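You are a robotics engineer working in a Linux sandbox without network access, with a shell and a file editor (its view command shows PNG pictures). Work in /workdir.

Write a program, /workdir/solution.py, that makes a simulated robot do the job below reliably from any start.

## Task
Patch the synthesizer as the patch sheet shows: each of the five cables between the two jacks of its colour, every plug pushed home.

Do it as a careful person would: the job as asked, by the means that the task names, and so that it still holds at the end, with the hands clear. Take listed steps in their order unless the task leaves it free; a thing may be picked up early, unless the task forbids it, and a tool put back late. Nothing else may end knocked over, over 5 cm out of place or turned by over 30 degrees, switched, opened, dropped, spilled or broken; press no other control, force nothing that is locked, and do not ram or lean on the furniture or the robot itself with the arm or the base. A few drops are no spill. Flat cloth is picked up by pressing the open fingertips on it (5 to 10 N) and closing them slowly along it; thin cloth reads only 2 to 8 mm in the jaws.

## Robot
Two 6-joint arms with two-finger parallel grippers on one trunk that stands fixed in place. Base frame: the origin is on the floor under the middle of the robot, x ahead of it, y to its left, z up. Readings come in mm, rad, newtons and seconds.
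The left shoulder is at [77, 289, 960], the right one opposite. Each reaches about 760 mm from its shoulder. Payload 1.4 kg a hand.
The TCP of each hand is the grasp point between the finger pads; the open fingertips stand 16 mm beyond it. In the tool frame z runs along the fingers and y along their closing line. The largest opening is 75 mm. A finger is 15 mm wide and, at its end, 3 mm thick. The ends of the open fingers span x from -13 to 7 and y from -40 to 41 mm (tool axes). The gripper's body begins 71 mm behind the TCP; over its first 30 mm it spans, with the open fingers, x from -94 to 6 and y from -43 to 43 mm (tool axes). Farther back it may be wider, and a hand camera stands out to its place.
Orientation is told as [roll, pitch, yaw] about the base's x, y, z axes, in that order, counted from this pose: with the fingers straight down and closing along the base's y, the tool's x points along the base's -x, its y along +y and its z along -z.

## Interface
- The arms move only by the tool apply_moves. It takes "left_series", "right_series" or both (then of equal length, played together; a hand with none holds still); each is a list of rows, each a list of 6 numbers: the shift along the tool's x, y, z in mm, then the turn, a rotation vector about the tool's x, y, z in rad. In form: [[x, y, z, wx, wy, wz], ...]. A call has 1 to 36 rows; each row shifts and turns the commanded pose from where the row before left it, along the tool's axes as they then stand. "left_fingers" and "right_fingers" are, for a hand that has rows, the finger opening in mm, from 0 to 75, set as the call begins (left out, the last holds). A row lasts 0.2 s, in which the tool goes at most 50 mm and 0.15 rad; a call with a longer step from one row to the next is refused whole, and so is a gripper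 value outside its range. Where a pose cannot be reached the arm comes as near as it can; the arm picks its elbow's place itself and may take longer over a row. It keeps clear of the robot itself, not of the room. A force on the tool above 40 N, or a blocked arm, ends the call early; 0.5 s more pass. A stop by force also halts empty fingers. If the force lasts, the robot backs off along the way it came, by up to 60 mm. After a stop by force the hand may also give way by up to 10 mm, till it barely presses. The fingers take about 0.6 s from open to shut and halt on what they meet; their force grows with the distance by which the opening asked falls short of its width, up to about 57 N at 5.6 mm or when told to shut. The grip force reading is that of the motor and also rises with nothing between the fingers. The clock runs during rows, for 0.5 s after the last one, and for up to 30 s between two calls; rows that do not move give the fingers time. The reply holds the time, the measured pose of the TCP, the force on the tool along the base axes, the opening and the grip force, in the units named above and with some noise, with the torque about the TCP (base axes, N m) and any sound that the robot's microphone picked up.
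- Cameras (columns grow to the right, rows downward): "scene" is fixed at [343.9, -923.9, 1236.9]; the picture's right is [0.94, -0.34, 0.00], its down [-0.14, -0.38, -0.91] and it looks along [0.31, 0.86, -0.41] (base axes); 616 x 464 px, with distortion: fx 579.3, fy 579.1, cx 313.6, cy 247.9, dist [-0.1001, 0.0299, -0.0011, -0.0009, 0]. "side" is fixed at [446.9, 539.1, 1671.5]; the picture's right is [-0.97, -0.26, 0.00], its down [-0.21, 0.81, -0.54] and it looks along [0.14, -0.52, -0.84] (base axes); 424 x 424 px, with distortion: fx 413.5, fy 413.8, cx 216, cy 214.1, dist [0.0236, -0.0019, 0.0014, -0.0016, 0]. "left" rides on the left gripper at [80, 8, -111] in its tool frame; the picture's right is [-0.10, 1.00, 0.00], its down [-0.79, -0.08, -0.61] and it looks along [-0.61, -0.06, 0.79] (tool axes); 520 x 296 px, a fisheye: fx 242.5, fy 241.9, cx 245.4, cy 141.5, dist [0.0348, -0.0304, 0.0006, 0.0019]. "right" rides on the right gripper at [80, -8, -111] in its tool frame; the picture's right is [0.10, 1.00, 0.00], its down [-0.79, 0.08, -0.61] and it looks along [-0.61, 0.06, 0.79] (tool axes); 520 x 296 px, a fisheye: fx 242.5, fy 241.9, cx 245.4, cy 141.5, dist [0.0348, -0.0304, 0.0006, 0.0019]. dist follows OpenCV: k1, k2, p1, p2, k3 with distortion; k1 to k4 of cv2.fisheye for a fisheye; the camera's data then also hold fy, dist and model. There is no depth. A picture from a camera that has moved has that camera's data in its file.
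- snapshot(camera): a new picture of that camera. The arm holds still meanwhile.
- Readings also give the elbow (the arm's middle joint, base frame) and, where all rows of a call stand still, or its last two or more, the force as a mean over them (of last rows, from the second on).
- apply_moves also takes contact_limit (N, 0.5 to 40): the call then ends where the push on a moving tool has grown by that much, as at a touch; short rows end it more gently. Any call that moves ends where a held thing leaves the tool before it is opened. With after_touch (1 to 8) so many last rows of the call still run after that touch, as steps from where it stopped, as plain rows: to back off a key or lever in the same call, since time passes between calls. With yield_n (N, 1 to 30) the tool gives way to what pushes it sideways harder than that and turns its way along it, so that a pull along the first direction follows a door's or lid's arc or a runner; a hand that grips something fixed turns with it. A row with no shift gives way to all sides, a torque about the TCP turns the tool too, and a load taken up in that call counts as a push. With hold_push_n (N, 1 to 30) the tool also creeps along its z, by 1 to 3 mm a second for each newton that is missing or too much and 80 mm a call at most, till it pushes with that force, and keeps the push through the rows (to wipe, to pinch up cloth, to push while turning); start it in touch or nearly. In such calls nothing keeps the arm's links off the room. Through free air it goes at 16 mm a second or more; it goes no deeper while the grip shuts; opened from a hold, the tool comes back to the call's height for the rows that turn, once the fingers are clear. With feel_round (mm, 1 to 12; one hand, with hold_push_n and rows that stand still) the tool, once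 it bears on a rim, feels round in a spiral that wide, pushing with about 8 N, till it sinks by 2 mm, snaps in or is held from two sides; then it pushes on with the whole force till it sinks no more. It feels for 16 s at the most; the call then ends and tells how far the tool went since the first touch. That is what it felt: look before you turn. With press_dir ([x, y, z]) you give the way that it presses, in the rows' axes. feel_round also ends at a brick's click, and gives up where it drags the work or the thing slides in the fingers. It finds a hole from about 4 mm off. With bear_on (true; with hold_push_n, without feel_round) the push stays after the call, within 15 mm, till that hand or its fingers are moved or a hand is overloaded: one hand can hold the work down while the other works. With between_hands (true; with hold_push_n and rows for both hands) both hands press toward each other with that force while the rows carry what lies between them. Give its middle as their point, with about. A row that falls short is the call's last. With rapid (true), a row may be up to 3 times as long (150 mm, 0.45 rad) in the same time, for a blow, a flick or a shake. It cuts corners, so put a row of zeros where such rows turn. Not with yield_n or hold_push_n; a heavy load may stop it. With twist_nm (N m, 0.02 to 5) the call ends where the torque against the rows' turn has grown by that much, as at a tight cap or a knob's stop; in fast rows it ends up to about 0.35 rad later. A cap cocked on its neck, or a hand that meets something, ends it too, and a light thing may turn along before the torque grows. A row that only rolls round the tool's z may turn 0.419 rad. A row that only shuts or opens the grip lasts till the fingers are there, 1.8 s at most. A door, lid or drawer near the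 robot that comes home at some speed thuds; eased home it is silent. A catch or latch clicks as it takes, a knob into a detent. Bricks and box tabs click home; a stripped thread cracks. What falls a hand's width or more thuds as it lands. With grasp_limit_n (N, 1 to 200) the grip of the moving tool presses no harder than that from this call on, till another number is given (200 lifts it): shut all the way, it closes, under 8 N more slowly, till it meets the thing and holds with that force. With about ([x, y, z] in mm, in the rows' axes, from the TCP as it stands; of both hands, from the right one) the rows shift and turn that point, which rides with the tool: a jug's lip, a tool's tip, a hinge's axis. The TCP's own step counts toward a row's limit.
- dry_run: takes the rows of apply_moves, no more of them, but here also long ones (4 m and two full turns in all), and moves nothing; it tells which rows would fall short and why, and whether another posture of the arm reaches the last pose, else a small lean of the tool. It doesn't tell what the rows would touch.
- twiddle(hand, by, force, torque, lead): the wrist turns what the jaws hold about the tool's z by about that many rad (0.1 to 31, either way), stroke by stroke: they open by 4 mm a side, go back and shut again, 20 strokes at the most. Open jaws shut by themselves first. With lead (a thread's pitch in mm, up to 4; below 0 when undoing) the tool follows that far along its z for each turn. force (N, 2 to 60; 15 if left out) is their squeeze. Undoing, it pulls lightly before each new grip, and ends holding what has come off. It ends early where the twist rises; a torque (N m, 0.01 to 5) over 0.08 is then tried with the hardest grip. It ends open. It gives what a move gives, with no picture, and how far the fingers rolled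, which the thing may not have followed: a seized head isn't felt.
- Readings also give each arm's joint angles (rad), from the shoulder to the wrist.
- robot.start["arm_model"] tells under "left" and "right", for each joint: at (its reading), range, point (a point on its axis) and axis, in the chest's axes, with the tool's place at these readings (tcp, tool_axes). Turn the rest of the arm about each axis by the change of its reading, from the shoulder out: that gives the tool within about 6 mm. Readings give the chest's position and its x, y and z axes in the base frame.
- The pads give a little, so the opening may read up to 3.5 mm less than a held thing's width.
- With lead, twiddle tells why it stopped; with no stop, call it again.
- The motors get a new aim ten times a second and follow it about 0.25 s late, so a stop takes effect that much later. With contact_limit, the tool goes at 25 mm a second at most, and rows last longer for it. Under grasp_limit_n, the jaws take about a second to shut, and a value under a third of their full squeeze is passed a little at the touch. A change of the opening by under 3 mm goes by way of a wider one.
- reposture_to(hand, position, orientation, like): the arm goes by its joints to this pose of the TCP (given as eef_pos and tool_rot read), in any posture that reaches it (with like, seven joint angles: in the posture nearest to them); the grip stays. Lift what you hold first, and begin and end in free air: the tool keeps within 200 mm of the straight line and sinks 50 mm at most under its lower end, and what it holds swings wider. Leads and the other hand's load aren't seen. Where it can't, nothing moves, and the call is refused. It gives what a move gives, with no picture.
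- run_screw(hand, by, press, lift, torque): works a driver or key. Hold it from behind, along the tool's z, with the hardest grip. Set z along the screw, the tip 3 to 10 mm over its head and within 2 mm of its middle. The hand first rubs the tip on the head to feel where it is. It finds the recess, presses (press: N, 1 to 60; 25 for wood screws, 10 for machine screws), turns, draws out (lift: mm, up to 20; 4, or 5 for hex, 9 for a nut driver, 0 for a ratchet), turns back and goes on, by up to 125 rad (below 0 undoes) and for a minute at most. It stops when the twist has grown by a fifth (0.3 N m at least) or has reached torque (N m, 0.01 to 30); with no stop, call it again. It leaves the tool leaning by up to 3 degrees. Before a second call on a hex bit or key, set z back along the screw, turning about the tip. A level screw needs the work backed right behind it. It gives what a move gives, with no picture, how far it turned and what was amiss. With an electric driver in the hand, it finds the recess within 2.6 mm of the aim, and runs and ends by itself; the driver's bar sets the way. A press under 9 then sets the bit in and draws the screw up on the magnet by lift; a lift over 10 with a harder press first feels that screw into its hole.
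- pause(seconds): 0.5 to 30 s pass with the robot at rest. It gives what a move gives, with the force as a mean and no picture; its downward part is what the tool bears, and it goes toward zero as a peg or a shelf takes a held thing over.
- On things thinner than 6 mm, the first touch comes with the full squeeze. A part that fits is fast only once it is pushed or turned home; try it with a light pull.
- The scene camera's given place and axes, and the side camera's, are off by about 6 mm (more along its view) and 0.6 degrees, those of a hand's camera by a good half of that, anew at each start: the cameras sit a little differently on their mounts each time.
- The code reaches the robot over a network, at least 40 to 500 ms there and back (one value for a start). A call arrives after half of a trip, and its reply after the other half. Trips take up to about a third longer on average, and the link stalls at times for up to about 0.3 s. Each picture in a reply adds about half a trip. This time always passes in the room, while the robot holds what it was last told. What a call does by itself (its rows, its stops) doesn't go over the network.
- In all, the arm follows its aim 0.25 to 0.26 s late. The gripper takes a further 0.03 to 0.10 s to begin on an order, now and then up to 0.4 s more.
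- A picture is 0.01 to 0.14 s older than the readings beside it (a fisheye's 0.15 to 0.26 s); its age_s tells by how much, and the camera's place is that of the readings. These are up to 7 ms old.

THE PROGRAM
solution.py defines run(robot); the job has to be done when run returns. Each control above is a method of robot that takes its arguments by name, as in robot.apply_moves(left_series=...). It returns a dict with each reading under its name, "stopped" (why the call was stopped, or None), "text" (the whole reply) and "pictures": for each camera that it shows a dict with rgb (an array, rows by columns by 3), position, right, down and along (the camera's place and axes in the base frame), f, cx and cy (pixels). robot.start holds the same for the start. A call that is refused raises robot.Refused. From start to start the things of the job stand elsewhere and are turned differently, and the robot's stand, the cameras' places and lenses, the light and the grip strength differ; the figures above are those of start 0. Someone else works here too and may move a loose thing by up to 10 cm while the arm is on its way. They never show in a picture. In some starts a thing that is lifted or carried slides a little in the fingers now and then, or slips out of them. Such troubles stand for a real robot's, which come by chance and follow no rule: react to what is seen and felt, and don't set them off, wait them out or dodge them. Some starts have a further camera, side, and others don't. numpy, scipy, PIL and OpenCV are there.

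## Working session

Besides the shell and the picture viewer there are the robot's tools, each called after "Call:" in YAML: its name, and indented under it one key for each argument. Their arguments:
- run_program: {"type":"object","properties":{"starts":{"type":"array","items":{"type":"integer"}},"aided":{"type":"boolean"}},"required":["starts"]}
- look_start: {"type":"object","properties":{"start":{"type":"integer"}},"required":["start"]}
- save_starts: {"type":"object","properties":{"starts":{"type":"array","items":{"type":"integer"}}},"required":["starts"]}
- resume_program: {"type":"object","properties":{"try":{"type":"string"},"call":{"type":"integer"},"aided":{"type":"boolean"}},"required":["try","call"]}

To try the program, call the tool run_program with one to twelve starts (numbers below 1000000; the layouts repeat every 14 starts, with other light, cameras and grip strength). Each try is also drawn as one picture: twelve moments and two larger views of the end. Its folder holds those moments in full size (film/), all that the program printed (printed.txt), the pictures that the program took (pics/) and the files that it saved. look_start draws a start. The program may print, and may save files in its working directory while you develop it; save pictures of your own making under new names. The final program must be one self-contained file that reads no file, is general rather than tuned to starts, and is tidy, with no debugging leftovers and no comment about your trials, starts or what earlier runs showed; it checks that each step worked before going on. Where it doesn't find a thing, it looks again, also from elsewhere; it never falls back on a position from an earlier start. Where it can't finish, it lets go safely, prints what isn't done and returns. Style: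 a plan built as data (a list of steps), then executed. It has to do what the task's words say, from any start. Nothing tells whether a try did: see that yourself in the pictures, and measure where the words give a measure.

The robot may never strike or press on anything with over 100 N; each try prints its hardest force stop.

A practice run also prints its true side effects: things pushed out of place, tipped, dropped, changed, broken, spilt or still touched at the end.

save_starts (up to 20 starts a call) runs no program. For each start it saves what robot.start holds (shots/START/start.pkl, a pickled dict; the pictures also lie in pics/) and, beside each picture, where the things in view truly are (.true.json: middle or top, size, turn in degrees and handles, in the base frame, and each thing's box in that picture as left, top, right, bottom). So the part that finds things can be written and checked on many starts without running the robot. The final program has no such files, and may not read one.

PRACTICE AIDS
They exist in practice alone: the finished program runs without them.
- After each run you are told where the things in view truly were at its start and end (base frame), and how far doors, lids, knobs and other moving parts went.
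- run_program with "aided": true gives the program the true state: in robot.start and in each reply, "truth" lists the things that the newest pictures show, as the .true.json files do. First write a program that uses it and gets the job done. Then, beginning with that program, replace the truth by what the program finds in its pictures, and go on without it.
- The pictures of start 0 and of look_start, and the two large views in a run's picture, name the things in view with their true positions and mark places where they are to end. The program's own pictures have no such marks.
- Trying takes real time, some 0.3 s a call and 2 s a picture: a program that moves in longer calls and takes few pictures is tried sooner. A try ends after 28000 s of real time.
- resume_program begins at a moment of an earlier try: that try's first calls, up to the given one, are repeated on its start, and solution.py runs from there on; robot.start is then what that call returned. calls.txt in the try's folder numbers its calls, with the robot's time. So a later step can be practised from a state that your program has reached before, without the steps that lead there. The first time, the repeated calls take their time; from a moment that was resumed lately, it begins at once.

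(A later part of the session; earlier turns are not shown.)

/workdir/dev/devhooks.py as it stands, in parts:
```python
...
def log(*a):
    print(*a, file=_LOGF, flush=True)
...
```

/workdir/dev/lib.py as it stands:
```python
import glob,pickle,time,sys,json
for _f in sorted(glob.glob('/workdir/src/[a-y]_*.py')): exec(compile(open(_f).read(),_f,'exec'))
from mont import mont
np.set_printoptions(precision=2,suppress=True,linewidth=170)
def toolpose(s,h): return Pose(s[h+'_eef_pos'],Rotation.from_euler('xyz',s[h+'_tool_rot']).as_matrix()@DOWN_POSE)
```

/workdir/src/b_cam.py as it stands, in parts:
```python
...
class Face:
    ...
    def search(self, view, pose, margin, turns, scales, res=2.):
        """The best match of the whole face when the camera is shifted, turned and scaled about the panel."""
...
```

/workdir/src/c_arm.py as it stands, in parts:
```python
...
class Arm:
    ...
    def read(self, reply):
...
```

```bash
cd /workdir && sed -n 290,510p src/g_work.py
```

```text
        """Fit the held plug to a new picture and to earlier outlines. Gives the outlines that show it."""
        self.check_grip()
        if view is None or view.doubt > 1.5:
            return outlines
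        tried = outlines + [Outline(view, colour, self.holder.pose, self.held)]
        held, shown = fit_upright(tried, self.held, FINGERS_FROM + 6, spread)
        axis = held.R[:, 2]  # DEV
        log(f"hold {held.p} was {self.held.p} lean {np.degrees(np.arctan2(-axis[0], -axis[2])):.1f} side {np.degrees(axis[1]):.1f} {shown} from {self.panel.inv() @ view.pose.p}")  # DEV
        if not shown[-1]:
            return outlines
        self.held = held
        check_hand(self, self.holder, colour, held, False)  # DEV
        return list(itertools.compress(tried, shown))

    def measure_hold(self, colour):
        """Find how the plug sits in the hand, from two looks of the other. Gives the outlines."""
        arm, views, outlines = self.holder, [], []
        for _ in range(4):
            view = self.watch(self.other(arm), arm.pose @ self.held @ [0, 0, PIN + 2], views)
            views += [view] if view else []
            outlines = self.fit_hold(colour, view, outlines, HOLD_SPREAD)
            if len(outlines) > 1:
                break
        if not outlines:
            raise Trouble("the plug does not show in the hand")
        return outlines

    def line_up(self, colour, mouth, outlines):
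        """Bring the pin just over the jack, as the other hand's camera sees it. Gives the shift that the command needs."""
        arm, trim = self.holder, 0.
        for _ in range(3):
            trim = arm.approach(mouth.shifted(5 * UP) @ self.held.inv(), UP, .6, trim)
            before = self.held
            self.fit_hold(colour, self.look(self.other(arm)), outlines[:-1], HOLD_SPREAD / 2)
            if norm(((arm.pose @ self.held.p) - (arm.pose @ before.p))[:2]) < .6:
                break
        return trim

    def enter(self, colour, mouth, trim):
        """Let the pin down into the jack, lightly. Tells whether it is in."""
        arm = self.holder
        tool = (mouth @ self.held.inv()).shifted(trim)
        arm.play([arm.pressing(tool.shifted(h * UP), self.held.p, max(-h / 2.5, 0)) for h in (3, 1, -1, -3, -5, -7)], rest=3)
        log("enter tip", arm.pose @ self.held.p - mouth.p, arm.force)  # DEV
        if (arm.pose @ self.held.p - mouth.p)[2] > -1.5:
            return False
        before = self.held
        self.fit_hold(colour, self.look(self.other(arm)), [], np.array([.7, .7, 3, .03, .01]))
        depth, self.held = -(arm.pose @ self.held.p - mouth.p)[2], before
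        log("seen depth", depth)  # DEV
        return depth > 2.5

    def grip_steeper(self, mouth):
        """Take a new hold of the plug that stands in the jack if the hand's camera would else meet the table."""
        arm = self.holder
        if self.clearance(arm, mouth.shifted(HOME * UP) @ self.held.inv(), NARROW)[1] > 7:
            return mouth
        upright = Pose(mouth.p, rot([0, 0, azimuth(mouth.R[:, 0])]))
        plug = Pose(arm.pose @ self.held.p, upright.R)
        for held in (in_hand(rad(lean)) for lean in (65, 70, 75)):
            if all(self.can_take(arm, plug.shifted(h * UP) @ held.inv(), NARROW, 5, .08) for h in (0, HOME - ENTERED)):
                arm.line(arm.pose, rest=2)
                arm.grip(16)
                arm.line(plug @ held.inv(), step=4, rest=2)
                arm.line((plug @ held.inv()).shifted(.7 * (plug.p - arm.pose @ held.p)), rest=2)
                arm.grip(0)
                self.held = held
                log("regrip", arm.pose @ held.p - plug.p)  # DEV
                self.check_grip()
                return upright
        return mouth

    def push_home(self, mouth):
        """Push straight down, harder and harder, till the plug snaps in."""
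        arm, held = self.holder, self.held
        entered = arm.pose @ held.p

        def at(height):
            return Pose([*entered[:2], mouth.p[2] + height], mouth.R) @ held.inv()

        arm.heard = ""
        for force in range(5, 27, 3):
            depth = max((arm.pose @ held.p - mouth.p)[2] - 1.5, HOME - 3)
            arm.line(arm.pressing(at(depth), held.p, force), rest=3)
            log("push", force, "tip", arm.pose @ held.p - mouth.p, arm.force, arm.heard)  # DEV
            if "snap" in arm.heard or (force > 13 and depth > -7) or norm(arm.force) > min(force + 10, 27):
                break
        arm.line(at(max((arm.pose @ held.p - mouth.p)[2], HOME)), rest=2)
        return "snap" in arm.heard

    def withdraw(self):
        """Let go of a plug that stands in a jack."""
        arm = self.holder
        self.let_go(arm, NARROW, self.raised(arm, arm.pose @ Pose([0, 0, -22]), 6, NARROW))
        arm.line(self.raised(arm, arm.pose @ Pose([0, 0, -15]), 55, NARROW), step=20)

    def insert(self, colour, jack):
        """Carry the held plug to its jack and push it in. Tells whether it snapped."""
        arm, slants = self.holder, rad([0, -2, 2, -4, 4, -6, 6])
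        for probe in PROBES:
            seat = self.seat_for(arm, self.held, jack, slants=slants)
            if seat is None:
                raise Trouble("the plug sits too badly in the hand to reach its jack")
            log("mouth turn", np.degrees(seat.turn), seat.cost)  # DEV
            over = seat.mouth.shifted(16 * UP) @ self.held.inv()
            if norm(over.p - arm.pose.p) > 25 or norm(over.minus(arm.pose)[3:]) > .3:
                self.park(self.other(arm))
                self.travel(arm, over.shifted(24 * UP), load=self.held.p)
            arm.line(over, step=8, rest=3)
            outlines = self.measure_hold(colour)
            measured = self.seat_for(arm, self.held, jack, seat.turn + rad([0, -7.5, 7.5]), slants)
            if measured is None or norm(measured.mouth.p - seat.mouth.p) > 5:
                continue
            mouth = measured.mouth.shifted(measured.mouth.R @ probe)
            if self.enter(colour, mouth, self.line_up(colour, mouth, outlines)):
                snapped = self.push_home(self.grip_steeper(mouth))
                self.withdraw()
                return snapped
            arm.line(arm.pose.shifted(12 * UP), step=6)
        raise Trouble("the pin does not find the jack")

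    def gap_at(self, views, jack, colour):
        """How far the plug in a jack stands from home, and the evidence that there is one."""
        place, fits = self.panel @ jack_place(jack), []

        def prior(plug):
            return np.r_[(plug.tip - place)[:2] / .4, (plug.tip[2] - place[2] - HOME) / 8, plug.back[:2] / .05]

        windows = [Window(view, colour, self.panel, place + 18 * UP) for view in views]
        for gap in (0, 6):
            plug = fit_plug(windows, Plug(place + (HOME + MIDDLE + gap) * UP, UP), prior)
            fits.append((plug_evidence(windows, plug), plug.tip[2] - place[2] - HOME))
        evidence, gap = max(fits)
        log(f"gap {jack} {gap:.1f} evidence {evidence:.2f} of {len(views)}")  # DEV
        check_seat(self, jack, colour)  # DEV
        return gap, evidence

    def inspect(self, arm, jack, colour, views):
        """How far the plug in a jack stands from home; None if there is none. New pictures are added to views."""
        for _ in range(3):
            if views:
                gap, evidence = self.gap_at(views, jack, colour)
                if evidence > .5:
                    return gap
            view = self.watch(arm, self.panel @ jack_place(jack) + 8 * UP, views)
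            views += [view] if view else []
        return None

    def push_again(self, jack, gap):
        """Take hold of a plug that stands in its jack, and push it home. Gives the arm and whether it snapped."""
        colour = self.seated.pop(jack)
        seating = self.seating_costs(jack)
        hand, lean = min(seating, key=seating.get, default=(None, None))
        seat = hand and self.seat_for(self.arms[hand], in_hand(rad(lean)), jack)
        self.seated[jack] = colour
        if seat is None:
            raise Trouble("no hand gets at the plug")
        arm, held = self.arms[hand], in_hand(rad(lean))
        tool = seat.mouth.shifted((HOME + gap) * UP) @ held.inv()
        self.park(self.other(arm))
        self.travel(arm, self.raised(arm, tool @ Pose([0, 0, -30]), 40, NARROW), fingers=NARROW + 2)
        arm.approach(tool, -tool.R[:, 2], 1.5)
        arm.grip(0)
        self.holder, self.held = arm, held
        snapped = arm.opening > 7 and self.push_home(seat.mouth)
        self.withdraw()
        return arm, snapped

    def plug_in(self, colour, jack):
        """One try at getting a plug of this colour home in this jack."""
        arm, snapped = self.arms["left"], False
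        if jack not in self.seated:
            self.fetch(colour, jack)
            arm = self.holder
            snapped = self.insert(colour, jack)
            self.seated[jack] = colour
        for _ in range(3):
            watcher = self.other(arm)
            gap = self.inspect(watcher, jack, colour, [self.look(watcher)])
            if gap is None and not snapped:
                del self.seated[jack]
                raise Trouble("the plug does not stand in its jack")
            if gap is None or gap < (3 if snapped else 1.5):
                self.pushed.add(jack)
                if list(self.seated.values()).count(colour) == 2:
                    self.lying[colour] = []
                return
            arm, snapped = self.push_again(jack, gap)
        raise Trouble("the plug does not go home")

    def recover(self, colour, jack):
        """After a step has failed: lay down what a hand holds, and take both hands out of the way."""
        arm = self.holder
        if arm and self.held and 7 < arm.opening < 14 and jack not in self.seated:
            with contextlib.suppress(Trouble):
                self.park(self.other(arm))
                self.lay(colour, self.seating_costs(jack))
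        if self.holder:
            below = np.r_[arm.pose.p[:2], self.ground(arm.pose.p)]
            self.lying[colour] = self.lying[colour][:1] + [Plug(below, UP)]
        self.free_hands()

    def free_hands(self):
        arm = self.holder
        if arm:
            with contextlib.suppress(Trouble):
                arm.line(arm.pose, rest=1)
                self.let_go(arm, WIDE, self.raised(arm, arm.pose @ Pose([0, 0, -20]), 20, WIDE))
            self.holder = self.held = None
        for arm in 2 * list(self.arms.values()):
            with contextlib.suppress(Trouble):
                self.park(arm)
```

```bash
cd /workdir && ls runs | tail -20; ls runs/015_start8 | head -20; cat dev/brief.py; cat dev/build.py; ls dev
```

```text
012_start2
012_start203
012_start8
013_start0
013_start10
013_start101
013_start11
013_start12
013_start2
013_start203
013_start8
014_start2
015_start0
015_start10
015_start101
015_start11
015_start12
015_start2
015_start6
015_start8
calls.txt
ck_149.pkl
ck_209.pkl
ck_258.pkl
ck_346.pkl
ck_405.pkl
ck_484.pkl
ck_570.pkl
ck_64.pkl
ck_667.pkl
ck_823.pkl
film
film.png
log.txt
pics
printed.txt
solution.py
v
import sys,glob,re
run=glob.glob('/workdir/runs/'+sys.argv[1])[0];steps=sys.argv[2:]
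on=not steps;t=0
for l in open(run+'/log.txt'):
    m=re.match(r'  (left|right) t=([\d.]+)',l)
    if m: t=m.group(2);continue
    m=re.match(r'\[pic (\d+)',l)
    if m: pic=m.group(1);continue
    if l.startswith('CHECKPOINT'): on=not steps or l.split()[2] in steps
    if 'fall short' in l or 'heard: snap' in l and not steps: continue
    if not on or l.startswith(('look','    ','   terms','push','mouth','sheet','errors','rms','search')): continue
    if not steps and not l.startswith(('===','TROUBLE','   TEXT','stage','pinch','lane','drag','regrip','DRIFT','cpu','Trace')): continue
    l=re.sub(r' +',' ',l).replace('np.','').replace("'",'').replace('[ ','[')
    l=l.replace('========= a ','== ').replace(' plug into ',' ').replace(' jack ','')
    print(f'{float(t):.0f}s p{pic}',l.rstrip()[:230])
import glob,sys,re
src=''.join(open(f).read() for f in sorted(glob.glob('/workdir/src/[a-z]_*.py')))
if sys.argv[1]=='final':
    src=''.join(l for l in src.splitlines(True) if not l.rstrip().endswith('# DEV'))
else:
    src+=open('/workdir/dev/devhooks.py').read()+open('/workdir/dev/truth.py').read()
    if sys.argv[1].endswith('.py'): src+=open(sys.argv[1]).read()
    elif sys.argv[1]=='dev' and len(sys.argv)>2:
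        src+=f'\n_STOP[0]={sys.argv[2]}\n'
    elif sys.argv[1]=='resume':
        path=glob.glob(f'/workdir/runs/{sys.argv[2]}*/ck_{sys.argv[3]}.pkl')[0];n=int(sys.argv[4]) if len(sys.argv)>4 else 99
        src+=f'\ndef run(robot):\n    b,plan,i=restore(robot,{path!r})\n    _STOP[0]=i+{n}\n    try: carry_out(b,plan,i)\n    except Done: pass\n    b.free_hands()\n'
    src+='\n_run=run\ndef run(robot):\n    t0=time.process_time()\n    try: _run(Spy(robot))\n    except Done: pass\n    except Exception:\n        import traceback;log(traceback.format_exc());raise\n    finally: log("cpu",time.process_time()-t0)\n'
compile(src,'solution','exec')
open('/workdir/solution.py','w').write(src)
base.py
brief.py
build.py
cal.pkl
colours.py
crop.py
ctx.py
devhooks.py
ed.py
exp1.py
exp2.py
exp3.py
exp4.py
exp5.py
exp6.py
exp7.py
face0.png
face2.png
face5.png
kin.py
lib.py
m.png
m0.png
m1.png
m2.png
m3.png
m5.png
mock.py
mont.py
offline.py
poses.pkl
reg.py
show.py
sight011.pkl
sight012.pkl
src_v1
src_v2
t1.py
t10.py
t11.py
t12.py
t13.py
t14.py
t15.py
t16.py
t17.py
t18.py
t19.py
t2.py
t20.py
t21.py
t22.py
t23.py
t24.py
t25.py
t26.py
t27.py
t28.py
t29.py
t3.py
t30.py
t31.py
t32.py
t33.py
t4.py
t5.py
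t6.py
t7.py
t8.py
t9.py
truth.py
```

```bash
cd /workdir && python dev/brief.py 015_start8 | cut -c1-170 | head -80
```

```text
95s p18 == green OUT5
192s p32 regrip [0.9 0. 0.2]
202s p33 == green IN4
290s p44 == blue OUT4
340s p49 TROUBLE something holds the left arm back
345s p49 == blue OUT4
349s p50 DRIFT (float64(6.776939649119954), float64(1.8169412009019652)) 29
379s p53 TROUBLE the plugs body is not in the jaws (they read 0.0 mm)
383s p53 == blue IN5
439s p61 DRIFT (float64(2.1680386075953546), float64(5.970384086594208)) 37
445s p62 DRIFT (float64(3.991275395965263), float64(5.971249241594933)) 24
456s p64 DRIFT (float64(3.392326522069265), float64(5.379025338112797)) 23
516s p72 == purple IN6
608s p82 == purple OUT3
647s p86 stage cost 4.8 at [125. -290. -45.5] heading 165
760s p98 == yellow OUT1
795s p103 pinch left at [76.8 263.8 -51.5] tilt 44 yaw -43 cost 2.1 room 27
795s p103 lane cost 8.6 at [-35. -250. -45.5] heading 0 yaw -122
811s p105 TROUBLE the fingertips missed the cable
819s p105 == yellow OUT1
850s p110 pinch left at [68.8 271.4 -51.5] tilt 40 yaw -27 cost 1.8 room 36
850s p110 lane cost 8.6 at [-35. -250. -45.5] heading 0 yaw -120
927s p120 TROUBLE the plugs body is not in the jaws (they read 0.0 mm)
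934s p120 == yellow IN1
966s p125 pinch right at [125.4 -283.1 -51.5] tilt 12 yaw -11 cost 0.8 room 47
966s p125 lane cost 6.5 at [-35. -250. -45.5] heading 0 yaw 46
1050s p137 DRIFT (float64(6.1996912888872515), float64(2.176964283438565)) 23
1110s p145 == red OUT2
1152s p150 pinch left at [99.2 308.2 -51.5] tilt 48 yaw -4 cost 3.3 room 17
1152s p150 lane cost 11.6 at [-35. -250. -45.5] heading 0 yaw -123
1198s p158 DRIFT (float64(8.11127453667515), float64(3.9728579609962935)) 21
1242s p163 DRIFT (float64(100.40614906243955), float64(7.6073039856820515)) 10
1246s p164 DRIFT (float64(5.231945194883953), float64(3.208695022865527)) 19
1299s p171  TEXT [stopped in row 7 (right hand): the held thing left the tool; the commanded pose is now the measured one]
1301s p171 TROUBLE the right arm was stopped: stopped in row 7 (right hand): the held thing left the tool; the commanded pose is now the measured one
1317s p171 == red OUT2
1323s p172 DRIFT (float64(8.982403531005657), float64(1.2644650239475832)) 17
1338s p174 DRIFT (float64(6.102970888369506), float64(3.1131299328944806)) 17
1373s p177 TROUBLE the plugs body is not in the jaws (they read 0.0 mm)
1380s p177 == red IN3
1554s p197  TEXT [right hand out of reach, approached as far as the arm can: row 19 (row 19: the arm would meet the other arm; short by 11.0 mm and 0.035 rad)]
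1559s p197 TROUBLE the right arm was stopped: out of reach
1579s p197 == red IN3
1763s p216 cpu 302.25196421600003
```

View /workdir/runs/015_start8/film.png

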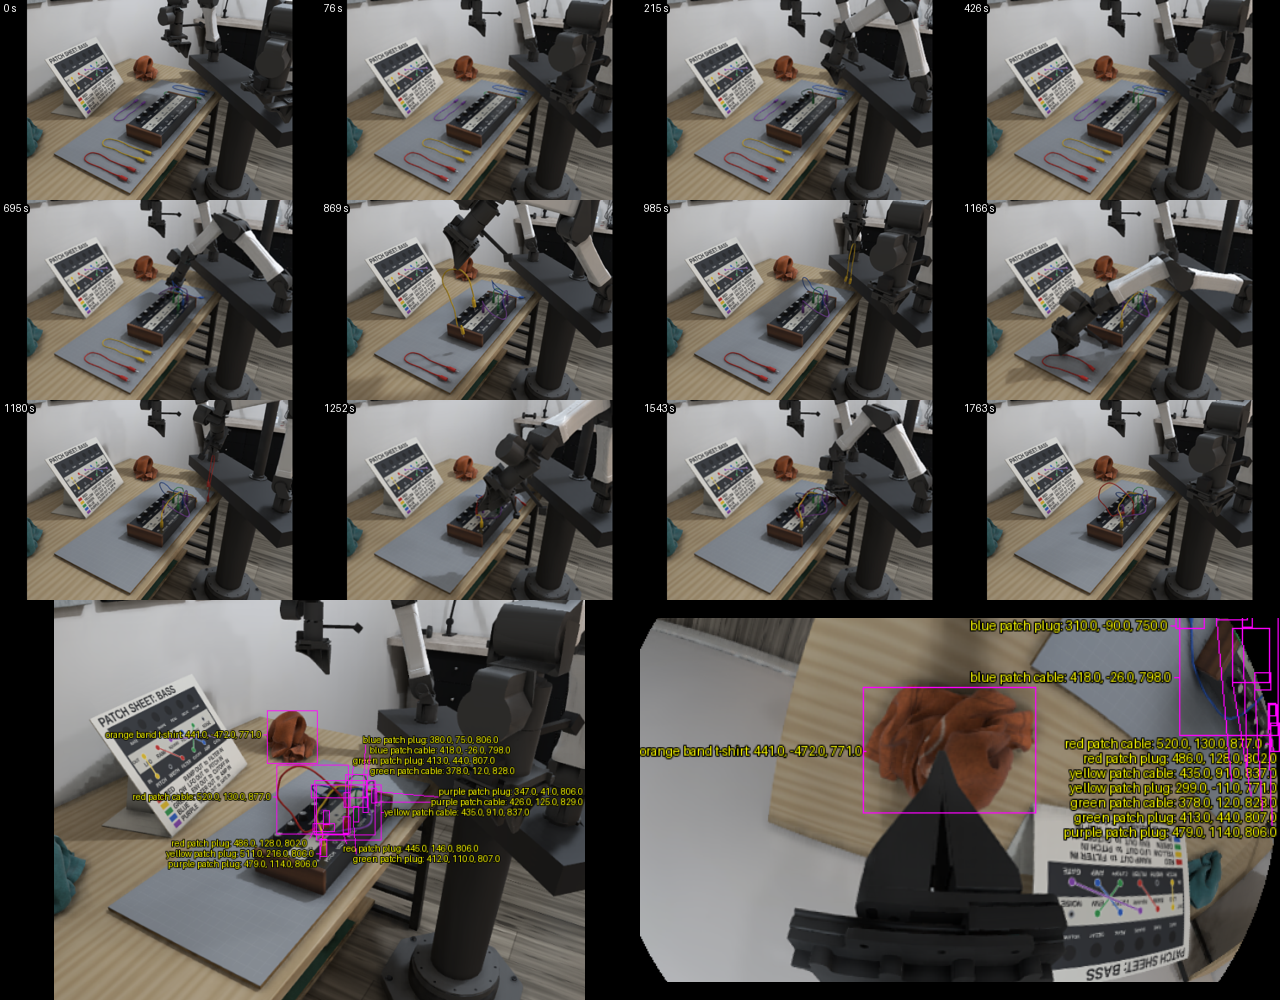

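```bash
cd /workdir && python dev/brief.py 015_start12 | cut -c1-170 | head -60; echo; python dev/brief.py 015_start101 | cut -c1-170 | head -60
```

```text
86s p18 == yellow OUT1
163s p28 == yellow IN1
274s p44 == red OUT2
344s p53 == red IN3
424s p64 == purple OUT3
590s p81 == purple IN6
710s p97 regrip [-0.6 0.7 -0.2]
722s p98 == green OUT5
766s p103 pinch right at [123. -220.4 -51.5] tilt 52 yaw 49 cost 4.1 room 6
766s p103 lane cost 9.1 at [-35. 310. -45.5] heading -0 yaw 126
908s p123 TROUBLE the right arm cannot reach its way
913s p123 stage cost 7.2 at [-35. 250. -45.5] heading -0
940s p127 == green OUT5
991s p131 TROUBLE the plugs body is not in the jaws (they read 3.2 mm)
1000s p131 == green IN4
1052s p135 TROUBLE the plugs body is not in the jaws (they read 2.8 mm)
1062s p135 == green IN4
1159s p147 regrip [-0.3 0.5 -0.8]
1169s p148 == blue OUT4
1216s p154 stage cost 14.2 at [-35. 270. -45.5] heading 30
1318s p167 regrip [0.6 -0.7 -0.1]
1340s p169 == blue IN5
1381s p173 TROUBLE something holds the right arm back
1381s p173 stage cost 11.2 at [-55. -210. -45.5] heading -150
1403s p173 == blue IN5
1423s p177  TEXT [stopped in row 6 (right hand): the force on the tool passed its limit at 44 N (the readings are from after the stop); the commanded pose is now the meas
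1426s p177 TROUBLE the right arm was stopped: stopped in row 6 (right hand): the force on the tool passed its limit at 44 N (the readings are from after the stop); the co
1430s p177 cpu 226.178040659

122s p20 == green OUT5
188s p29 regrip [-0.8 1.5 -0.4]
201s p30 == green IN4
270s p39 regrip [-0.1 -0.5 0.9]
328s p42 == blue OUT4
559s p76 TROUBLE the pin does not find the jack
563s p76 stage cost 8.2 at [-55. -250. -45.5] heading -0
590s p80 == blue OUT4
769s p106 TROUBLE the pin does not find the jack
773s p106 stage cost 8.2 at [-55. -250. -45.5] heading -0
800s p110 == blue IN5
860s p119 == purple IN6
872s p120 DRIFT (float64(30.167325802651654), float64(19.42585193739103)) 24
946s p127 TROUBLE the plugs body is not in the jaws (they read 0.0 mm)
954s p127 == purple IN6
959s p128 DRIFT (float64(15.042258357134788), float64(10.17899650133893)) 27
984s p131 TROUBLE no hand gets at the purple plug
995s p131 == purple OUT3
1049s p136 TROUBLE the plugs body is not in the jaws (they read 0.0 mm)
1057s p136 == purple OUT3
1062s p137 DRIFT (float64(6.71181971719535), float64(5.342529526690669)) 27
1078s p139 DRIFT (float64(5.460858191071975), float64(0.3269853069572264)) 30
1104s p141  TEXT [stopped in row 7 (right hand): the arm was blocked; the commanded pose is now the measured one]
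1107s p141 TROUBLE the right arm was stopped: stopped in row 7 (right hand): the arm was blocked; the commanded pose is now the measured one
1117s p141 == yellow OUT1
1260s p159 regrip [-1.3 -2. -2.2]
1260s p159 TROUBLE the plug has slipped
1273s p159 == yellow OUT1
1365s p170 == yellow IN1
1439s p178 regrip [0.8 -1.1 -0.5]
1439s p178 TROUBLE the plug has slipped
1452s p178 == yellow IN1
1472s p182 TROUBLE the plug is no longer where it was seen
1478s p182 == red OUT2
1543s p190 regrip [1.1 1.5 -0.7]
1557s p191 == red IN3
1629s p199 regrip [0.6 0.7 -1.3]
1649s p200 cpu 224.063483534
```

```bash
cd /workdir && grep -l feel_round dev/*.py dev/src_v*/* runs/*/solution.py 2>/dev/null; grep -h -i "feel\|felt" runs/00*/printed.txt runs/00*/log.txt 2>/dev/null | cut -c1-260 | head -20; cat dev/devhooks.py dev/truth.py dev/show.py dev/offline.py
```

```text
dev/exp3.py
runs/008_start0/solution.py
  left t=85.0 rows=10 at=[511.6 112.4 812.2] err=[ -3.7   1.6 -18.1] F=[-2.1  1.4  8.3] w=10.6 {'hold_push_n': 15, 'press_dir': [0.964982659380708, 0.0018855103243865417, 0.26230690411301444], 'feel_round': 4} stopped in row 10 (left hand): it sank and bears a
  left t=168.9 rows=10 at=[517.1  62.8 828. ] err=[ 2.2  1.  -3.5] F=[-3.7  1.5  2.3] w=10.6 {'hold_push_n': 15, 'press_dir': [0.8544828856200251, -0.02087879235163422, 0.5190597983011331], 'feel_round': 4} stopped in row 10 (left hand): it sank and bears agai
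  right t=275.3 rows=10 at=[504.8 -87.4 825.9] err=[-8.5 -8.6 -5.1] F=[1.4 1.2 6.9] w=10.6 {'hold_push_n': 15, 'press_dir': [0.8710175827559549, 0.008674157850660844, 0.4911752533623361], 'feel_round': 4} None 
  right t=343.1 rows=10 at=[511.7 -36.4 810.7] err=[ -8.2  -3.  -21.4] F=[-3.  -1.3  2.4] w=10.8 {'hold_push_n': 15, 'press_dir': [0.9638652021660109, -0.00034716644682153435, 0.26639022416172276], 'feel_round': 4} stopped in row 10 (right hand): it sank and b
  right t=446.2 rows=10 at=[514.6  18.1 814.2] err=[ -1.7   3.6 -23.1] F=[5.8 1.1 5.8] w=9.7 {'hold_push_n': 15, 'press_dir': [0.8566145401547122, 0.011549112340465963, 0.5158276336138643], 'feel_round': 4} None 
  right t=519.3 rows=10 at=[ 459.8 -132.9  830.3] err=[-2.7  0.6  4.7] F=[-0.6  1.7  8.2] w=10.6 {'hold_push_n': 15, 'press_dir': [0.8859777774914382, -0.046891315520883714, 0.4613508234739074], 'feel_round': 4} None 
import pickle, time, os
np.set_printoptions(precision=1, suppress=True, linewidth=200)
_LOGF = open('log.txt', 'a')
def log(*a):
    print(*a, file=_LOGF, flush=True)
_N = [0]
_TRUTH = {}
def dump(view, bench):
    _N[0] += 1
    os.makedirs('v', exist_ok=True)
    d = dict(name=view.name, rgb=view.rgb, f=view.f, c=view.c, k=view.k, fisheye=view.fisheye, pose=(view.pose.p, view.pose.R), given=(view.given.p, view.given.R), clear=np.packbits(view.clear),
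             panel=bench.panel and (bench.panel.p, bench.panel.R), seated=dict(bench.seated), truth=_TRUTH.get('last'),
             arms={h: dict(q=a.q, reading=(a.reading.p, a.reading.R), errors=a.errors, opening=a.opening, pose=(a.pose.p, a.pose.R), camera=(a.camera.p, a.camera.R)) for h, a in bench.arms.items()})
    pickle.dump(d, open(f'v/{_N[0]:03d}.pkl', 'wb'))
    if bench.face.learnt and not bench.seated: pickle.dump(bench.face.__dict__, open('v/face.pkl', 'wb'))
    log(f'[pic {_N[0]} {view.name}]')
class Spy:
    def __init__(s, robot): s.r = robot; s.start = robot.start; s.Refused = robot.Refused; s.n = 0
    def __getattr__(s, k):
        f = getattr(s.r, k)
        def g(**kw):
            r = f(**kw); s.n += 1
            if k == 'snapshot': _TRUTH['last'] = r.get('truth')
            extra = [l for l in r.get('text', '').split('\n') if not any(l.startswith(x) for x in ('t:', 'left_', 'right_', 'chest', 'taken', 'left joints', 'right joints'))]
            extra = [l for l in extra if not l.startswith(('every row', 'stops so far'))]
            if extra: log('   TEXT', extra)
            return r
        return g

def truths(name):
    return [t for t in _TRUTH.get('last') or [] if t['name']==name]
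def true_panel(b):
    t=truths('desk synthesizer')
    if t: _TRUTH['panel']=(np.array(t[0]['centre'])+[0,0,18.5],t[0]['yaw']+90)
    if 'panel' not in _TRUTH: return None
    return Pose(_TRUTH['panel'][0],rot([0,0,rad(_TRUTH['panel'][1])]))@Pose([-2,0,0])
def true_plugs_now(b,colour):
    P=true_panel(b)
    if P is None: return []
    F=b.panel@P.inv();out=[]
    for t in truths(colour+' patch plug'):
        a,k=rad(t['yaw']+90),rad(t['tilt']);back=F.R@(heading(a)*np.sin(k)+UP*np.cos(k))
        out.append((Plug(F@np.array(t['centre'],float)+2*back,back),t))
    return out
def show(b,p):
    return f"{b.panel.inv()@p.middle} head {np.degrees(azimuth(p.back@b.panel.R)):.0f} rise {np.degrees(np.arcsin(p.back[2])):.0f}"
def check_lying(b,colour,plugs):
    log('LYING',colour,[show(b,p)+f' ev {p.evidence:.1f}' for p in plugs],'TRUE',[show(b,p) for p,t in true_plugs_now(b,colour)])
def check_hand(b,arm,colour,held,snap=True):
    if not _TRUTH.get('last'): return
    if snap: b.picture(arm.hand)
    for p,t in true_plugs_now(b,colour):
        if norm(p.middle-arm.pose.p)<35:
            a=p.back@arm.pose.R;log('   INHAND tip',arm.pose.inv()@p.tip,'model',held.p,'lean',round(np.degrees(np.arctan2(-a[0],-a[2])),1),'ERR',p.tip-arm.pose@held.p)
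def check_seat(b,jack,colour):
    for p,t in true_plugs_now(b,colour):
        if norm(p.tip-b.panel@jack_place(jack))<20: log('   TRUE gap',t['centre'][2]-806,'tilt',t['tilt'])
def film(b,arm=None):
    if _TRUTH.get('last'):
        b.picture(b.fixed[0])
        if arm: b.picture(arm.hand)
class _P(pickle.Pickler):
    def persistent_id(s,o):
        if isinstance(o,Spy): return 'robot'
        if isinstance(o,type) and globals().get(o.__name__) is o and o.__name__ in ('Patcher','Arm','Pose','View','Face','Plug','Step','Grasp','Touch'): return o.__name__
class _U(pickle.Unpickler):
    def persistent_load(s,n): return s.robot if n=='robot' else globals()[n]
def checkpoint(b,plan,index):
    n=b.robot.n;log('CHECKPOINT',n,index)
    _P(open(f'ck_{n}.pkl','wb')).dump((b,[(s.text,s.action.__name__,s.arguments) for s in plan],index,dict(_TRUTH)))
    if index>=_STOP[0]: raise Done()
class Done(Exception): pass
_STOP=[99]
def restore(robot,path):
    u=_U(open(path,'rb'));u.robot=robot;b,plan,index,t=u.load();_TRUTH.update(t)
    robot.n=int(path.split('_')[-1][:-4])
    return b,[Step(t,getattr(b,a),g) for t,a,g in plan],index
from lib import *
import os
def lastrun(st=None):
    return sorted(glob.glob('/workdir/runs/*'+(f'_start{st}' if st is not None else '')),key=os.path.getmtime)[-1]
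def load(run,n):
    d=pickle.load(open(f'{run}/v/{n:03d}.pkl','rb'))
    v=View(d['name'],dict(rgb=d['rgb'],position=d['given'][0],right=d['given'][1][:,0],down=d['given'][1][:,1],along=d['given'][1][:,2],f=d['f'][0],fy=d['f'][1],cx=d['c'][0],cy=d['c'][1],dist=d['k'][:5],model='fisheye' if d['fisheye'] else 'radial'))
    v.pose=Pose(*d['pose']);v.clear=np.unpackbits(d['clear'])[:v.clear.size].reshape(v.clear.shape);v.d=d
    return v
def pic(v,n=''):
    im=v.rgb[...,::-1].copy()
    if v.fisheye: im=im[::-1,::-1].copy()
    cv2.putText(im,f'{n} {v.name}',(3,14),0,.5,(0,255,255));return im
if __name__=='__main__':
    run=sys.argv[1] if sys.argv[1].startswith('/') else (lastrun() if sys.argv[1]=='-' else sorted(glob.glob('/workdir/runs/'+sys.argv[1]+'*'))[-1])
    mont([pic(load(run,int(n)),n) for n in sys.argv[4:]],int(sys.argv[2]),float(sys.argv[3]))
from show import *
import lib
lib.log=print
def runpath(r): return sorted(glob.glob('/workdir/runs/'+r+'*'))[-1]
def bench(run,n,cls=None):
    cls=cls or Planner
    b=cls.__new__(cls);d=load(run,n).d;b.panel=Pose(*d['panel']);b.seated=d['seated'];b.face=Face()
    b.face.__dict__.update(pickle.load(open(run+'/v/face.pkl','rb')));return b
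def posed(b,run,n):
    v=load(run,n);g=b.panel.inv()@v.pose
    if not v.fisheye: g=b.face.search(v,g,40,rad(np.arange(-4,5,2)),(.97,1,1.03))[1]
    f=b.face.register(v,g,(3,.02) if v.fisheye else (10,.01))
    if f: v.pose=b.panel@f[0];v.registered=True;v.doubt=1.
    return v
def tplugs(v,colour,P=(526,-5,794)):
    return [(np.array(t['centre'])-P,t['yaw'],t['tilt']) for t in v.d['truth'] or [] if t['name']==colour+' patch plug']
def draw(v,plugs,n='',crop=None,scale=1):
    im=cv2.resize((255*(v.rgb[...,::-1]/255.)**.75).astype(np.uint8),None,fx=scale,fy=scale,interpolation=cv2.INTER_CUBIC)
    uv=(np.stack(np.meshgrid(np.arange(im.shape[1]),np.arange(im.shape[0])),-1)+.5)/scale-.5
    for p in plugs:
        c=v.project(p.middle);m=norm(uv-c)<45*v.f[0]/norm(p.middle-v.pose.p)*1.2
        if not m.any(): continue
        o=np.zeros(m.shape,np.uint8);o[m]=outside_plug(v.pose.p,v.rays(uv[m]),p.middle[None],p.back[None],SECTIONS+((0,PIN,PIN_RADIUS),))[0]<0
        im[(cv2.dilate(o,np.ones((3,3)))>o)]=(255,255,0)
    if crop is not None:
        c=(v.project(crop[0])*scale).astype(int);h=crop[1];im=np.pad(im,((h,h),(h,h),(0,0)));c=np.clip(c,0,np.array(im.shape[1::-1])-2*h);im=im[c[1]:c[1]+2*h,c[0]:c[0]+2*h]
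    im=im[::-1,::-1].copy() if v.fisheye else im.copy()
    cv2.putText(im,f'{n}',(3,14),0,.5,(0,255,255));return im
```

```bash
cd /workdir && for r in 0 2 6 10 11; do echo "--- $r"; python dev/brief.py 015_start$r | grep -v "DRIFT\|regrip" | cut -c1-110; done
```

```text
--- 0
106s p20 == green OUT5
170s p29 == green IN4
227s p38 == blue OUT4
347s p52 TROUBLE the plug does not stand in its jack
352s p52 == blue OUT4
404s p59 TROUBLE the plug sits too badly in the hand to reach its jack
409s p59 stage cost 8.1 at [-35. -250. -45.5] heading -0
409s p59  TEXT [heard: pop, pop]
432s p63 == blue IN5
498s p74 == purple IN6
544s p80 stage cost 8.6 at [-55. -370. -45.5] heading 60
669s p98 == purple OUT3
743s p108 TROUBLE no hand gets at the purple plug
752s p108 == purple OUT3
775s p111 TROUBLE no hand gets at the purple plug
782s p111 == yellow OUT1
833s p119 TROUBLE the plug has slipped
845s p119 == yellow OUT1
1016s p135 == yellow IN1
1100s p145 == red OUT2
1188s p156 == red IN3
1274s p165 cpu 176.128406409
--- 2
98s p20 == green OUT5
156s p29 == green IN4
217s p38 == blue OUT4
346s p59 TROUBLE the plug has slipped
361s p59 == blue OUT4
389s p63 TROUBLE the plugs body is not in the jaws (they read 0.0 mm)
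395s p63 == blue IN5
413s p67  TEXT [stopped in row 7 (right hand): the force on the tool passed its limit at 58 N (the readings ar
417s p67 TROUBLE the right arm was stopped: stopped in row 7 (right hand): the force on the tool passed its li
417s p67 stage cost 8.4 at [-55. -370. -45.5] heading 60
417s p67  TEXT [heard: pop, pop]
447s p71 == blue IN5
520s p83 == purple IN6
575s p89 stage cost 8.3 at [-35. -370. -45.5] heading 60
685s p105 == purple OUT3
764s p115 == yellow OUT1
834s p124 == yellow IN1
1036s p139 TROUBLE the plug does not go home
1040s p139 == yellow IN1
1156s p145 TROUBLE the plug does not go home
1159s p145 == red OUT2
1255s p157 == red IN3
1329s p166 cpu 184.401056606
--- 6
99s p20 == green OUT5
202s p31 == green IN4
320s p44 == blue OUT4
355s p49 TROUBLE the plug sits too badly in the hand to reach its jack
368s p49 stage cost 8.1 at [-55. -250. -45.5] heading -0
391s p53 == blue OUT4
410s p56 TROUBLE the plugs body is not in the jaws (they read 0.0 mm)
413s p56 == blue IN5
475s p66 == purple IN6
528s p72 stage cost 7.4 at [-55. -290. -45.5] heading 30
641s p90 TROUBLE the plug sits too badly in the hand to reach its jack
654s p90 stage cost 7.0 at [-55. -290. -45.5] heading 30
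677s p94 == purple IN6
748s p104 == purple OUT3
776s p107 TROUBLE the plugs body is not in the jaws (they read 0.0 mm)
779s p107 == purple OUT3
906s p123 == yellow OUT1
1067s p136 TROUBLE the plug does not go home
1071s p136 == yellow OUT1
1174s p142 TROUBLE the plug does not go home
1178s p142 == yellow IN1
1208s p145 TROUBLE the plugs body is not in the jaws (they read 0.0 mm)
1212s p145 == yellow IN1
1237s p148 TROUBLE the plugs body is not in the jaws (they read 0.0 mm)
1240s p148 == red OUT2
1320s p159 == red IN3
1412s p171 cpu 180.812830342
--- 10
118s p20 pinch left at [194. 101.3 -51.5] tilt 48 yaw -34 cost 2.7 room 7
118s p20 == yellow OUT1
196s p29 == yellow IN1
275s p38 == red OUT2
357s p47 == red IN3
436s p56 == purple OUT3
482s p60 pinch left at [193. 103.3 -51.5] tilt 48 yaw -34 cost 2.6 room 8
482s p60 lane cost 8.3 at [-55. 270. -45.5] heading 30 yaw -57
505s p62 TROUBLE the fingertips missed the cable
516s p62 == purple OUT3
570s p69 pinch left at [157.7 128.4 -51.5] tilt 36 yaw -25 cost 2.3 room 12
570s p69 lane cost 8.1 at [-55. 270. -45.5] heading 30 yaw -57
592s p71 TROUBLE the fingertips missed the cable
604s p71 == purple IN6
660s p78 pinch left at [177. 122.5 -51.5] tilt 40 yaw -32 cost 1.8 room 21
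660s p78 lane cost 7.5 at [-35. 250. -45.5] heading 30 yaw -57
792s p94 == green OUT5
937s p109 == green IN4
1042s p118 == blue OUT4
1125s p127 TROUBLE the plug has slipped
1142s p127 == blue OUT4
1176s p131 TROUBLE the plugs body is not in the jaws (they read 0.0 mm)
1185s p131 == blue IN5
1200s p134 TROUBLE the plug is no longer where it was seen
1208s p134 == blue IN5
1253s p138 TROUBLE the plugs body is not in the jaws (they read 2.0 mm)
1261s p138 cpu 175.019432551
--- 11
115s p20 == green OUT5
191s p30 == green IN4
267s p40 == blue OUT4
415s p57 == blue IN5
497s p67  TEXT [the right forearm leant on something, up to 4 N]
520s p69 == purple IN6
583s p75 stage cost 8.4 at [-55. -370. -45.5] heading 60
704s p91 == purple OUT3
721s p93 TROUBLE no hand gets at the purple plug
725s p93 == purple OUT3
735s p95 TROUBLE no hand gets at the purple plug
740s p95 == yellow OUT1
821s p104 == yellow IN1
858s p108 stage cost 7.6 at [-55. 330. -45.5] heading -105
895s p112 TROUBLE the plugs body is not in the jaws (they read 0.0 mm)
900s p112 == yellow IN1
972s p122 == red OUT2
1064s p133 == red IN3
1230s p150 cpu 163.352278958
```

```bash
cd /workdir && python - <<'E'
import re,glob
for run in sorted(glob.glob('runs/015_*')):
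    L=open(run+'/log.txt').read().split('\n')
    last={}
    for i,l in enumerate(L):
        for k in ('LYING','grasp','refit','set down','[pic'):
            if l.startswith(k): last[k]=l
        m=re.search(r"w=([\d.]+) \{'\w+_fingers': 0.0\}",l)
        if m and L[i-1].startswith('set down') and 'grasp' in last:
            w=float(m.group(1))
            f=lambda s:re.sub(r' +',' ',s).replace("'",'').replace('[ ','[')
            if w<7 or 0:
                print(run[9:],last['[pic'],'W',w);print('   ',f(last['LYING'])[:260]);print('   ',f(last['grasp']));print('   ',f(last['refit']),'|',f(last['set down']))
E
```

```text
start10 [pic 60 right] W 0.0
    LYING purple [[206.3 -76. -45.2] head 93 rise 1 ev 1.7, [162.8 -76. -45.2] head 92 rise 0 ev 1.7] TRUE [[166.1 -76.7 -45.5] head 90 rise 0, [210.2 -77. -45.5] head 90 rise 0]
    grasp left lean -40 roll -30 skew 0 bite 2.1 direct False cost 15.4 room 1.4 open 28.0
    refit by [-2.3 0.5 0.2] turn -0 evidence 0.85 [1. 1. 0. 0.9] | set down off by [-2.5 1.2 -4.6 0. 0.3 0. ]
start10 [pic 69 right] W 0.0
    LYING purple [[160.9 -41.5 -42.7] head -69 rise 16 ev 1.7, [170.8 -56.3 -43. ] head 109 rise -10 ev 1.6] TRUE [[162.4 -42.5 -45.5] head 103 rise 0, [179.8 -63.4 -45.5] head 92 rise 0]
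    grasp left lean -50 roll -25 skew -12 bite 4.0 direct False cost 15.4 room 0.2 open 28.0
    refit by [-2.3 0.5 0.2] turn -0 evidence 0.85 [1. 1. 0. 0.9] | set down off by [-5.3 1.7 -2.3 -0. 1.1 -0.1]
start10 [pic 78 right] W 1.3
    LYING purple [[169.9 -55.2 -42.9] head 112 rise -12 ev 1.4] TRUE [[162.4 -42.5 -45.5] head 103 rise 0, [179.8 -63.4 -45.5] head 92 rise 0]
    grasp left lean -50 roll -15 skew 0 bite 5.3 direct False cost 12.8 room 1.0 open 28.0
    refit by [-2.3 0.5 0.2] turn -0 evidence 0.85 [1. 1. 0. 0.9] | set down off by [-4.9 2.3 -4.4 0.4 1.3 0.1]
start10 [pic 131 right] W 0.0
    LYING blue [[-42.9 -245.8 -45.3] head 32 rise -1 ev 1.7, [11. -34.9 21. ] head -33 rise 47 ev 1.4] TRUE [[11.5 -34. 20. ] head -24 rise 49, [-42.4 -247.9 -45.5] head 31 rise 0]
    grasp right lean 55 roll 30 skew 0 bite 6.0 direct True cost 1.5 room 24.9 open 28.0
    refit by [-3.6 2.2 1.2] turn -14 evidence 0.92 [1. 1. 0. 1.] | set down off by [0.6 1.2 6.5 0.5 -1.3 0.1]
start10 [pic 138 right] W 2.0
    LYING blue [[17.6 -26.3 10.4] head -20 rise 16 ev 1.9, [33.1 -30.6 12.3] head 156 rise -10 ev 1.1] TRUE [[16.5 -25.3 9.1] head -18 rise 17, [-43.2 -243.7 -45.5] head 35 rise 0]
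    grasp right lean 80 roll -15 skew -12 bite 6.0 direct True cost 5.3 room 2.0 open 28.0
    refit by [-2.7 2.2 2.3] turn -0 evidence 0.90 [1. 1. 0. 1.] | set down off by [0.1 -1.5 3.2 -0.1 -0.6 0.1]
start101 [pic 127 right] W 0.0
    LYING purple [[163.6 -75.9 -45.6] head 92 rise -0 ev 2.5, [207.3 -76.1 -45.8] head 91 rise -0 ev 2.3] TRUE [[165. -79. -45.5] head 90 rise 0, [209. -79. -45.5] head 90 rise 0]
    grasp right lean 140 roll -30 skew -24 bite 1.5 direct False cost 19.0 room 0.0 open 28.0
    refit by [2.1 0.7 -0.2] turn 1 evidence 0.66 [1. 0.9 0. 0.9] | set down off by [-0.1 -1.2 1.4 -0.2 -0. -0. ]
start101 [pic 136 right] W 0.0
    LYING purple [[164. -75.3 -45.2] head 93 rise 1 ev 1.7, [206.7 -75.9 -45.1] head 93 rise 2 ev 1.7] TRUE [[166. -78. -45.5] head 90 rise 0, [209. -79. -45.5] head 90 rise 0]
    grasp right lean 140 roll -30 skew -24 bite 2.1 direct False cost 18.6 room 0.0 open 28.0
    refit by [2.7 -1.2 -0.9] turn 0 evidence 0.65 [1. 0.9 0. 1. ] | set down off by [0.9 -0.8 0.6 -0.1 -0.2 -0.1]
start11 [pic 112 left] W 0.0
    LYING yellow [[-58.9 331.5 -42.4] head -47 rise 13 ev 1.4] TRUE [[-60.1 333.3 -43.1] head -62 rise 13, [0. 120. 13.5] head 0 rise 89]
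    grasp left lean 70 roll -15 skew -24 bite 6.0 direct True cost 3.7 room 37.8 open 28.0
    refit by [-2.3 3.8 0.1] turn 1 evidence 0.77 [1. 1. 0. 0.8] | set down off by [-0.2 0.6 1.3 0.1 -0.5 -0.1]
start12 [pic 103 left] W 1.6
    LYING green [[-49.9 -261.4 -45.3] head 1 rise -1 ev 2.4] TRUE [[-51.2 -217.8 -45.5] head 0 rise 0, [-51.2 -261.6 -45.5] head 0 rise 0]
    grasp right lean 110 roll 0 skew 0 bite 6.0 direct False cost 9.5 room 44.2 open 28.0
    refit by [0.4 1.1 1.8] turn 1 evidence 0.96 [1. 1. 0. 1.] | set down off by [-2.4 -3.2 -3.5 -0.2 0.2 -0.1]
start12 [pic 131 left] W 3.2
    LYING green [[-32.1 244.7 -45.5] head 14 rise 1 ev 2.5, [19.6 142.9 9.1] head 147 rise 20 ev 1.7] TRUE [[-36.7 245.6 -45.5] head -166 rise 0, [24.3 142.9 10.1] head -19 rise 18]
    grasp left lean 60 roll 15 skew 0 bite 6.0 direct True cost 2.8 room 10.2 open 28.0
    refit by [-1.5 1.2 0.8] turn 1 evidence 0.81 [1. 1. 0. 0.8] | set down off by [0.5 1.4 0.5 0.4 -0.8 0.3]
start12 [pic 135 left] W 2.8
    LYING green [[-32. 245.5 -43. ] head 16 rise 7 ev 1.7, [25.9 142.3 8.1] head 152 rise 10 ev 1.3] TRUE [[-37.4 244.8 -45.5] head -165 rise 0, [30. 141.4 7.8] head -21 rise 8]
    grasp left lean 60 roll 0 skew 0 bite 6.0 direct True cost 2.4 room 12.6 open 28.0
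    refit by [0.7 -0.7 1.5] turn -1 evidence 0.88 [1. 1. 0. 0.9] | set down off by [0.6 0.1 2.5 0.1 -1. 0.6]
start2 [pic 63 right] W 0.0
    LYING blue [[-29.3 -271. -44.6] head 54 rise 1 ev 1.7, [14.1 -21. 20.5] head -38 rise 42 ev 1.4] TRUE [[13.3 -19.6 18.9] head -25 rise 45, [-29.8 -273.4 -45.5] head 53 rise 0]
    grasp right lean 55 roll 15 skew 0 bite 6.0 direct True cost 1.4 room 41.9 open 28.0
    refit by [1.4 -1.6 1.8] turn -2 evidence 0.76 [0.9 1. 0.1 1. ] | set down off by [-0.9 -0.3 -0.7 0.1 0.3 0.5]
start6 [pic 56 right] W 0.0
    LYING blue [[-58.2 -253.7 -40.6] head 17 rise 17 ev 1.9, [-33.1 -361.5 -43.3] head 27 rise 3 ev 1.8] TRUE [[-57.6 -254.4 -42.9] head 17 rise 16, [-32.6 -364.6 -45.5] head 25 rise 0]
    grasp right lean 70 roll -15 skew 0 bite 6.0 direct True cost 2.7 room 24.7 open 28.0
    refit by [-0.8 0. 1.6] turn -1 evidence 0.96 [1. 1. 0. 1.] | set down off by [1.1 -1.8 1.5 -0.2 -0.2 0.3]
start6 [pic 107 right] W 0.0
    LYING purple [[-54.2 -324.3 -43.4] head 55 rise -8 ev 1.8] TRUE [[-57. -329.6 -43.8] head -130 rise -10, [-46.1 -120.2 12.5] head -0 rise 89]
    grasp right lean 75 roll 0 skew 0 bite 6.0 direct True cost 2.1 room 20.5 open 28.0
    refit by [-1.4 -0.4 0.9] turn -0 evidence 0.95 [1. 1. 0. 1.] | set down off by [2.9 -0.2 5.5 -0.5 0.2 1.6]
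start6 [pic 145 left] W 0.0
    LYING yellow [[-55.8 201.7 -37.7] head -27 rise 30 ev 1.7] TRUE [[-0.9 120.1 12.5] head 22 rise 89, [-57.8 204.7 -38.6] head 20 rise 27]
    grasp left lean 70 roll -45 skew 0 bite 6.0 direct True cost 2.1 room 21.9 open 28.0
    refit by [0.5 5.1 1.8] turn 16 evidence 0.83 [1. 1. 0. 1.] | set down off by [1.7 0.5 -0.8 -0. -0.2 -0.3]
start6 [pic 148 left] W 0.0
    LYING yellow [[-55.7 200.9 -36.5] head -24 rise 29 ev 1.8] TRUE [[-0.9 120.1 12.5] head 22 rise 89, [-57.8 202.7 -38.6] head 20 rise 28]
    grasp left lean 65 roll -45 skew 0 bite 6.0 direct True cost 1.9 room 17.8 open 28.0
    refit by [1.6 4.8 1.7] turn 11 evidence 0.84 [1. 1. 0. 1.] | set down off by [1.6 0.9 -0.6 0. 0. -0.2]
start8 [pic 53 right] W 0.0
    LYING blue [[-52.5 -306.5 -41.3] head -0 rise -3 ev 1.4] TRUE [[-58.4 -307.1 -45.5] head -1 rise 0, [-59.2 -351.6 -45.5] head -1 rise 0]
    grasp right lean 60 roll 0 skew 0 bite 6.0 direct True cost 3.3 room 9.8 open 28.0
    refit by [-1.2 0.9 1.9] turn -0 evidence 0.96 [1. 1. 0. 1.] | set down off by [0.3 -0.2 -0.2 0.3 0.1 0.1]
start8 [pic 103 left] W 0.0
    LYING yellow [[-45.7 223.7 -46.3] head -1 rise -3 ev 1.8, [-45.1 267.6 -46.3] head -0 rise -3 ev 1.7] TRUE [[-47.5 267.8 -45.5] head -1 rise 0, [-47.6 223.9 -45.5] head -1 rise 0]
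    grasp left lean 120 roll 0 skew 0 bite 5.3 direct False cost 10.2 room 43.3 open 28.0
    refit by [1.7 -2.9 0.6] turn -1 evidence 0.94 [1. 1. 0. 0.9] | set down off by [-5.4 2.5 -3.8 0.4 1.2 0.4]
start8 [pic 110 left] W 1.4
    LYING yellow [[-45.9 222.2 -46.4] head -6 rise -3 ev 1.7, [-65. 263.1 -46.8] head -4 rise -0 ev 1.1] TRUE [[-67.5 262.8 -45.5] head -3 rise 0, [-48.4 223.1 -45.5] head -6 rise 0]
    grasp left lean 110 roll 0 skew 0 bite 4.7 direct False cost 10.4 room 45.9 open 28.0
    refit by [1.7 -2.9 0.6] turn -1 evidence 0.94 [1. 1. 0. 0.9] | set down off by [-5.8 1.5 -3.9 0.4 1.3 0.1]
start8 [pic 120 left] W 0.0
    LYING yellow [[16. -193. -41.7] head -13 rise 12 ev 1.5, [-67.1 -287.7 -46.1] head 22 rise -2 ev 1.5] TRUE [[13.5 -192.3 -42.9] head -7 rise 18, [-69.2 -288.9 -45.5] head 22 rise 0]
    grasp left lean 65 roll 0 skew 0 bite 5.1 direct True cost 2.2 room 17.2 open 28.0
    refit by [3.5 12.9 3. ] turn -7 evidence 0.49 [1. 1. 0.2 0.9] | set down off by [-6.3 -3.2 3.1 -0.9 1.3 0.3]
start8 [pic 125 right] W 2.4
    LYING yellow [[1.9 -181.9 -42. ] head -15 rise 1 ev 1.9] TRUE [[0.5 -180.1 -44.3] head -16 rise 6, [-69.2 -287.5 -45.5] head 21 rise 0]
    grasp right lean -40 roll 45 skew -24 bite 4.6 direct False cost 17.4 room 0.9 open 20.0
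    refit by [3.5 12.9 3. ] turn -7 evidence 0.49 [1. 1. 0.2 0.9] | set down off by [-2.6 0.5 -3.3 -0.2 0.8 -0.1]
start8 [pic 150 left] W 1.8
    LYING red [[-42.4 316.7 -47.1] head -1 rise -2 ev 1.9, [-42. 360.5 -46.5] head -1 rise -3 ev 1.8] TRUE [[-45.7 361.1 -45.5] head -1 rise 0, [-45.8 317.3 -45.5] head -1 rise 0]
    grasp left lean 140 roll 5 skew 0 bite 4.3 direct False cost 11.3 room 26.1 open 28.0
    refit by [0.6 -2.1 0.3] turn 0 evidence 0.74 [1. 0.9 0. 1. ] | set down off by [-1.9 -0. -3.1 0.1 0.4 -0.1]
start8 [pic 177 left] W 0.0
    LYING red [[-1.5 59.1 8.1] head -41 rise 7 ev 2.4] TRUE [[-106.4 -206.7 -43.2] head -168 rise 41, [-3.8 62.9 6.5] head 143 rise 0]
    grasp left lean 75 roll 5 skew 24 bite 6.0 direct True cost 4.0 room 9.3 open 28.0
    refit by [3.4 0.8 0.7] turn 1 evidence 0.71 [0.8 0.9 0. 1. ] | set down off by [-9.7 3.1 19.9 1.3 1.6 -0.1]
```

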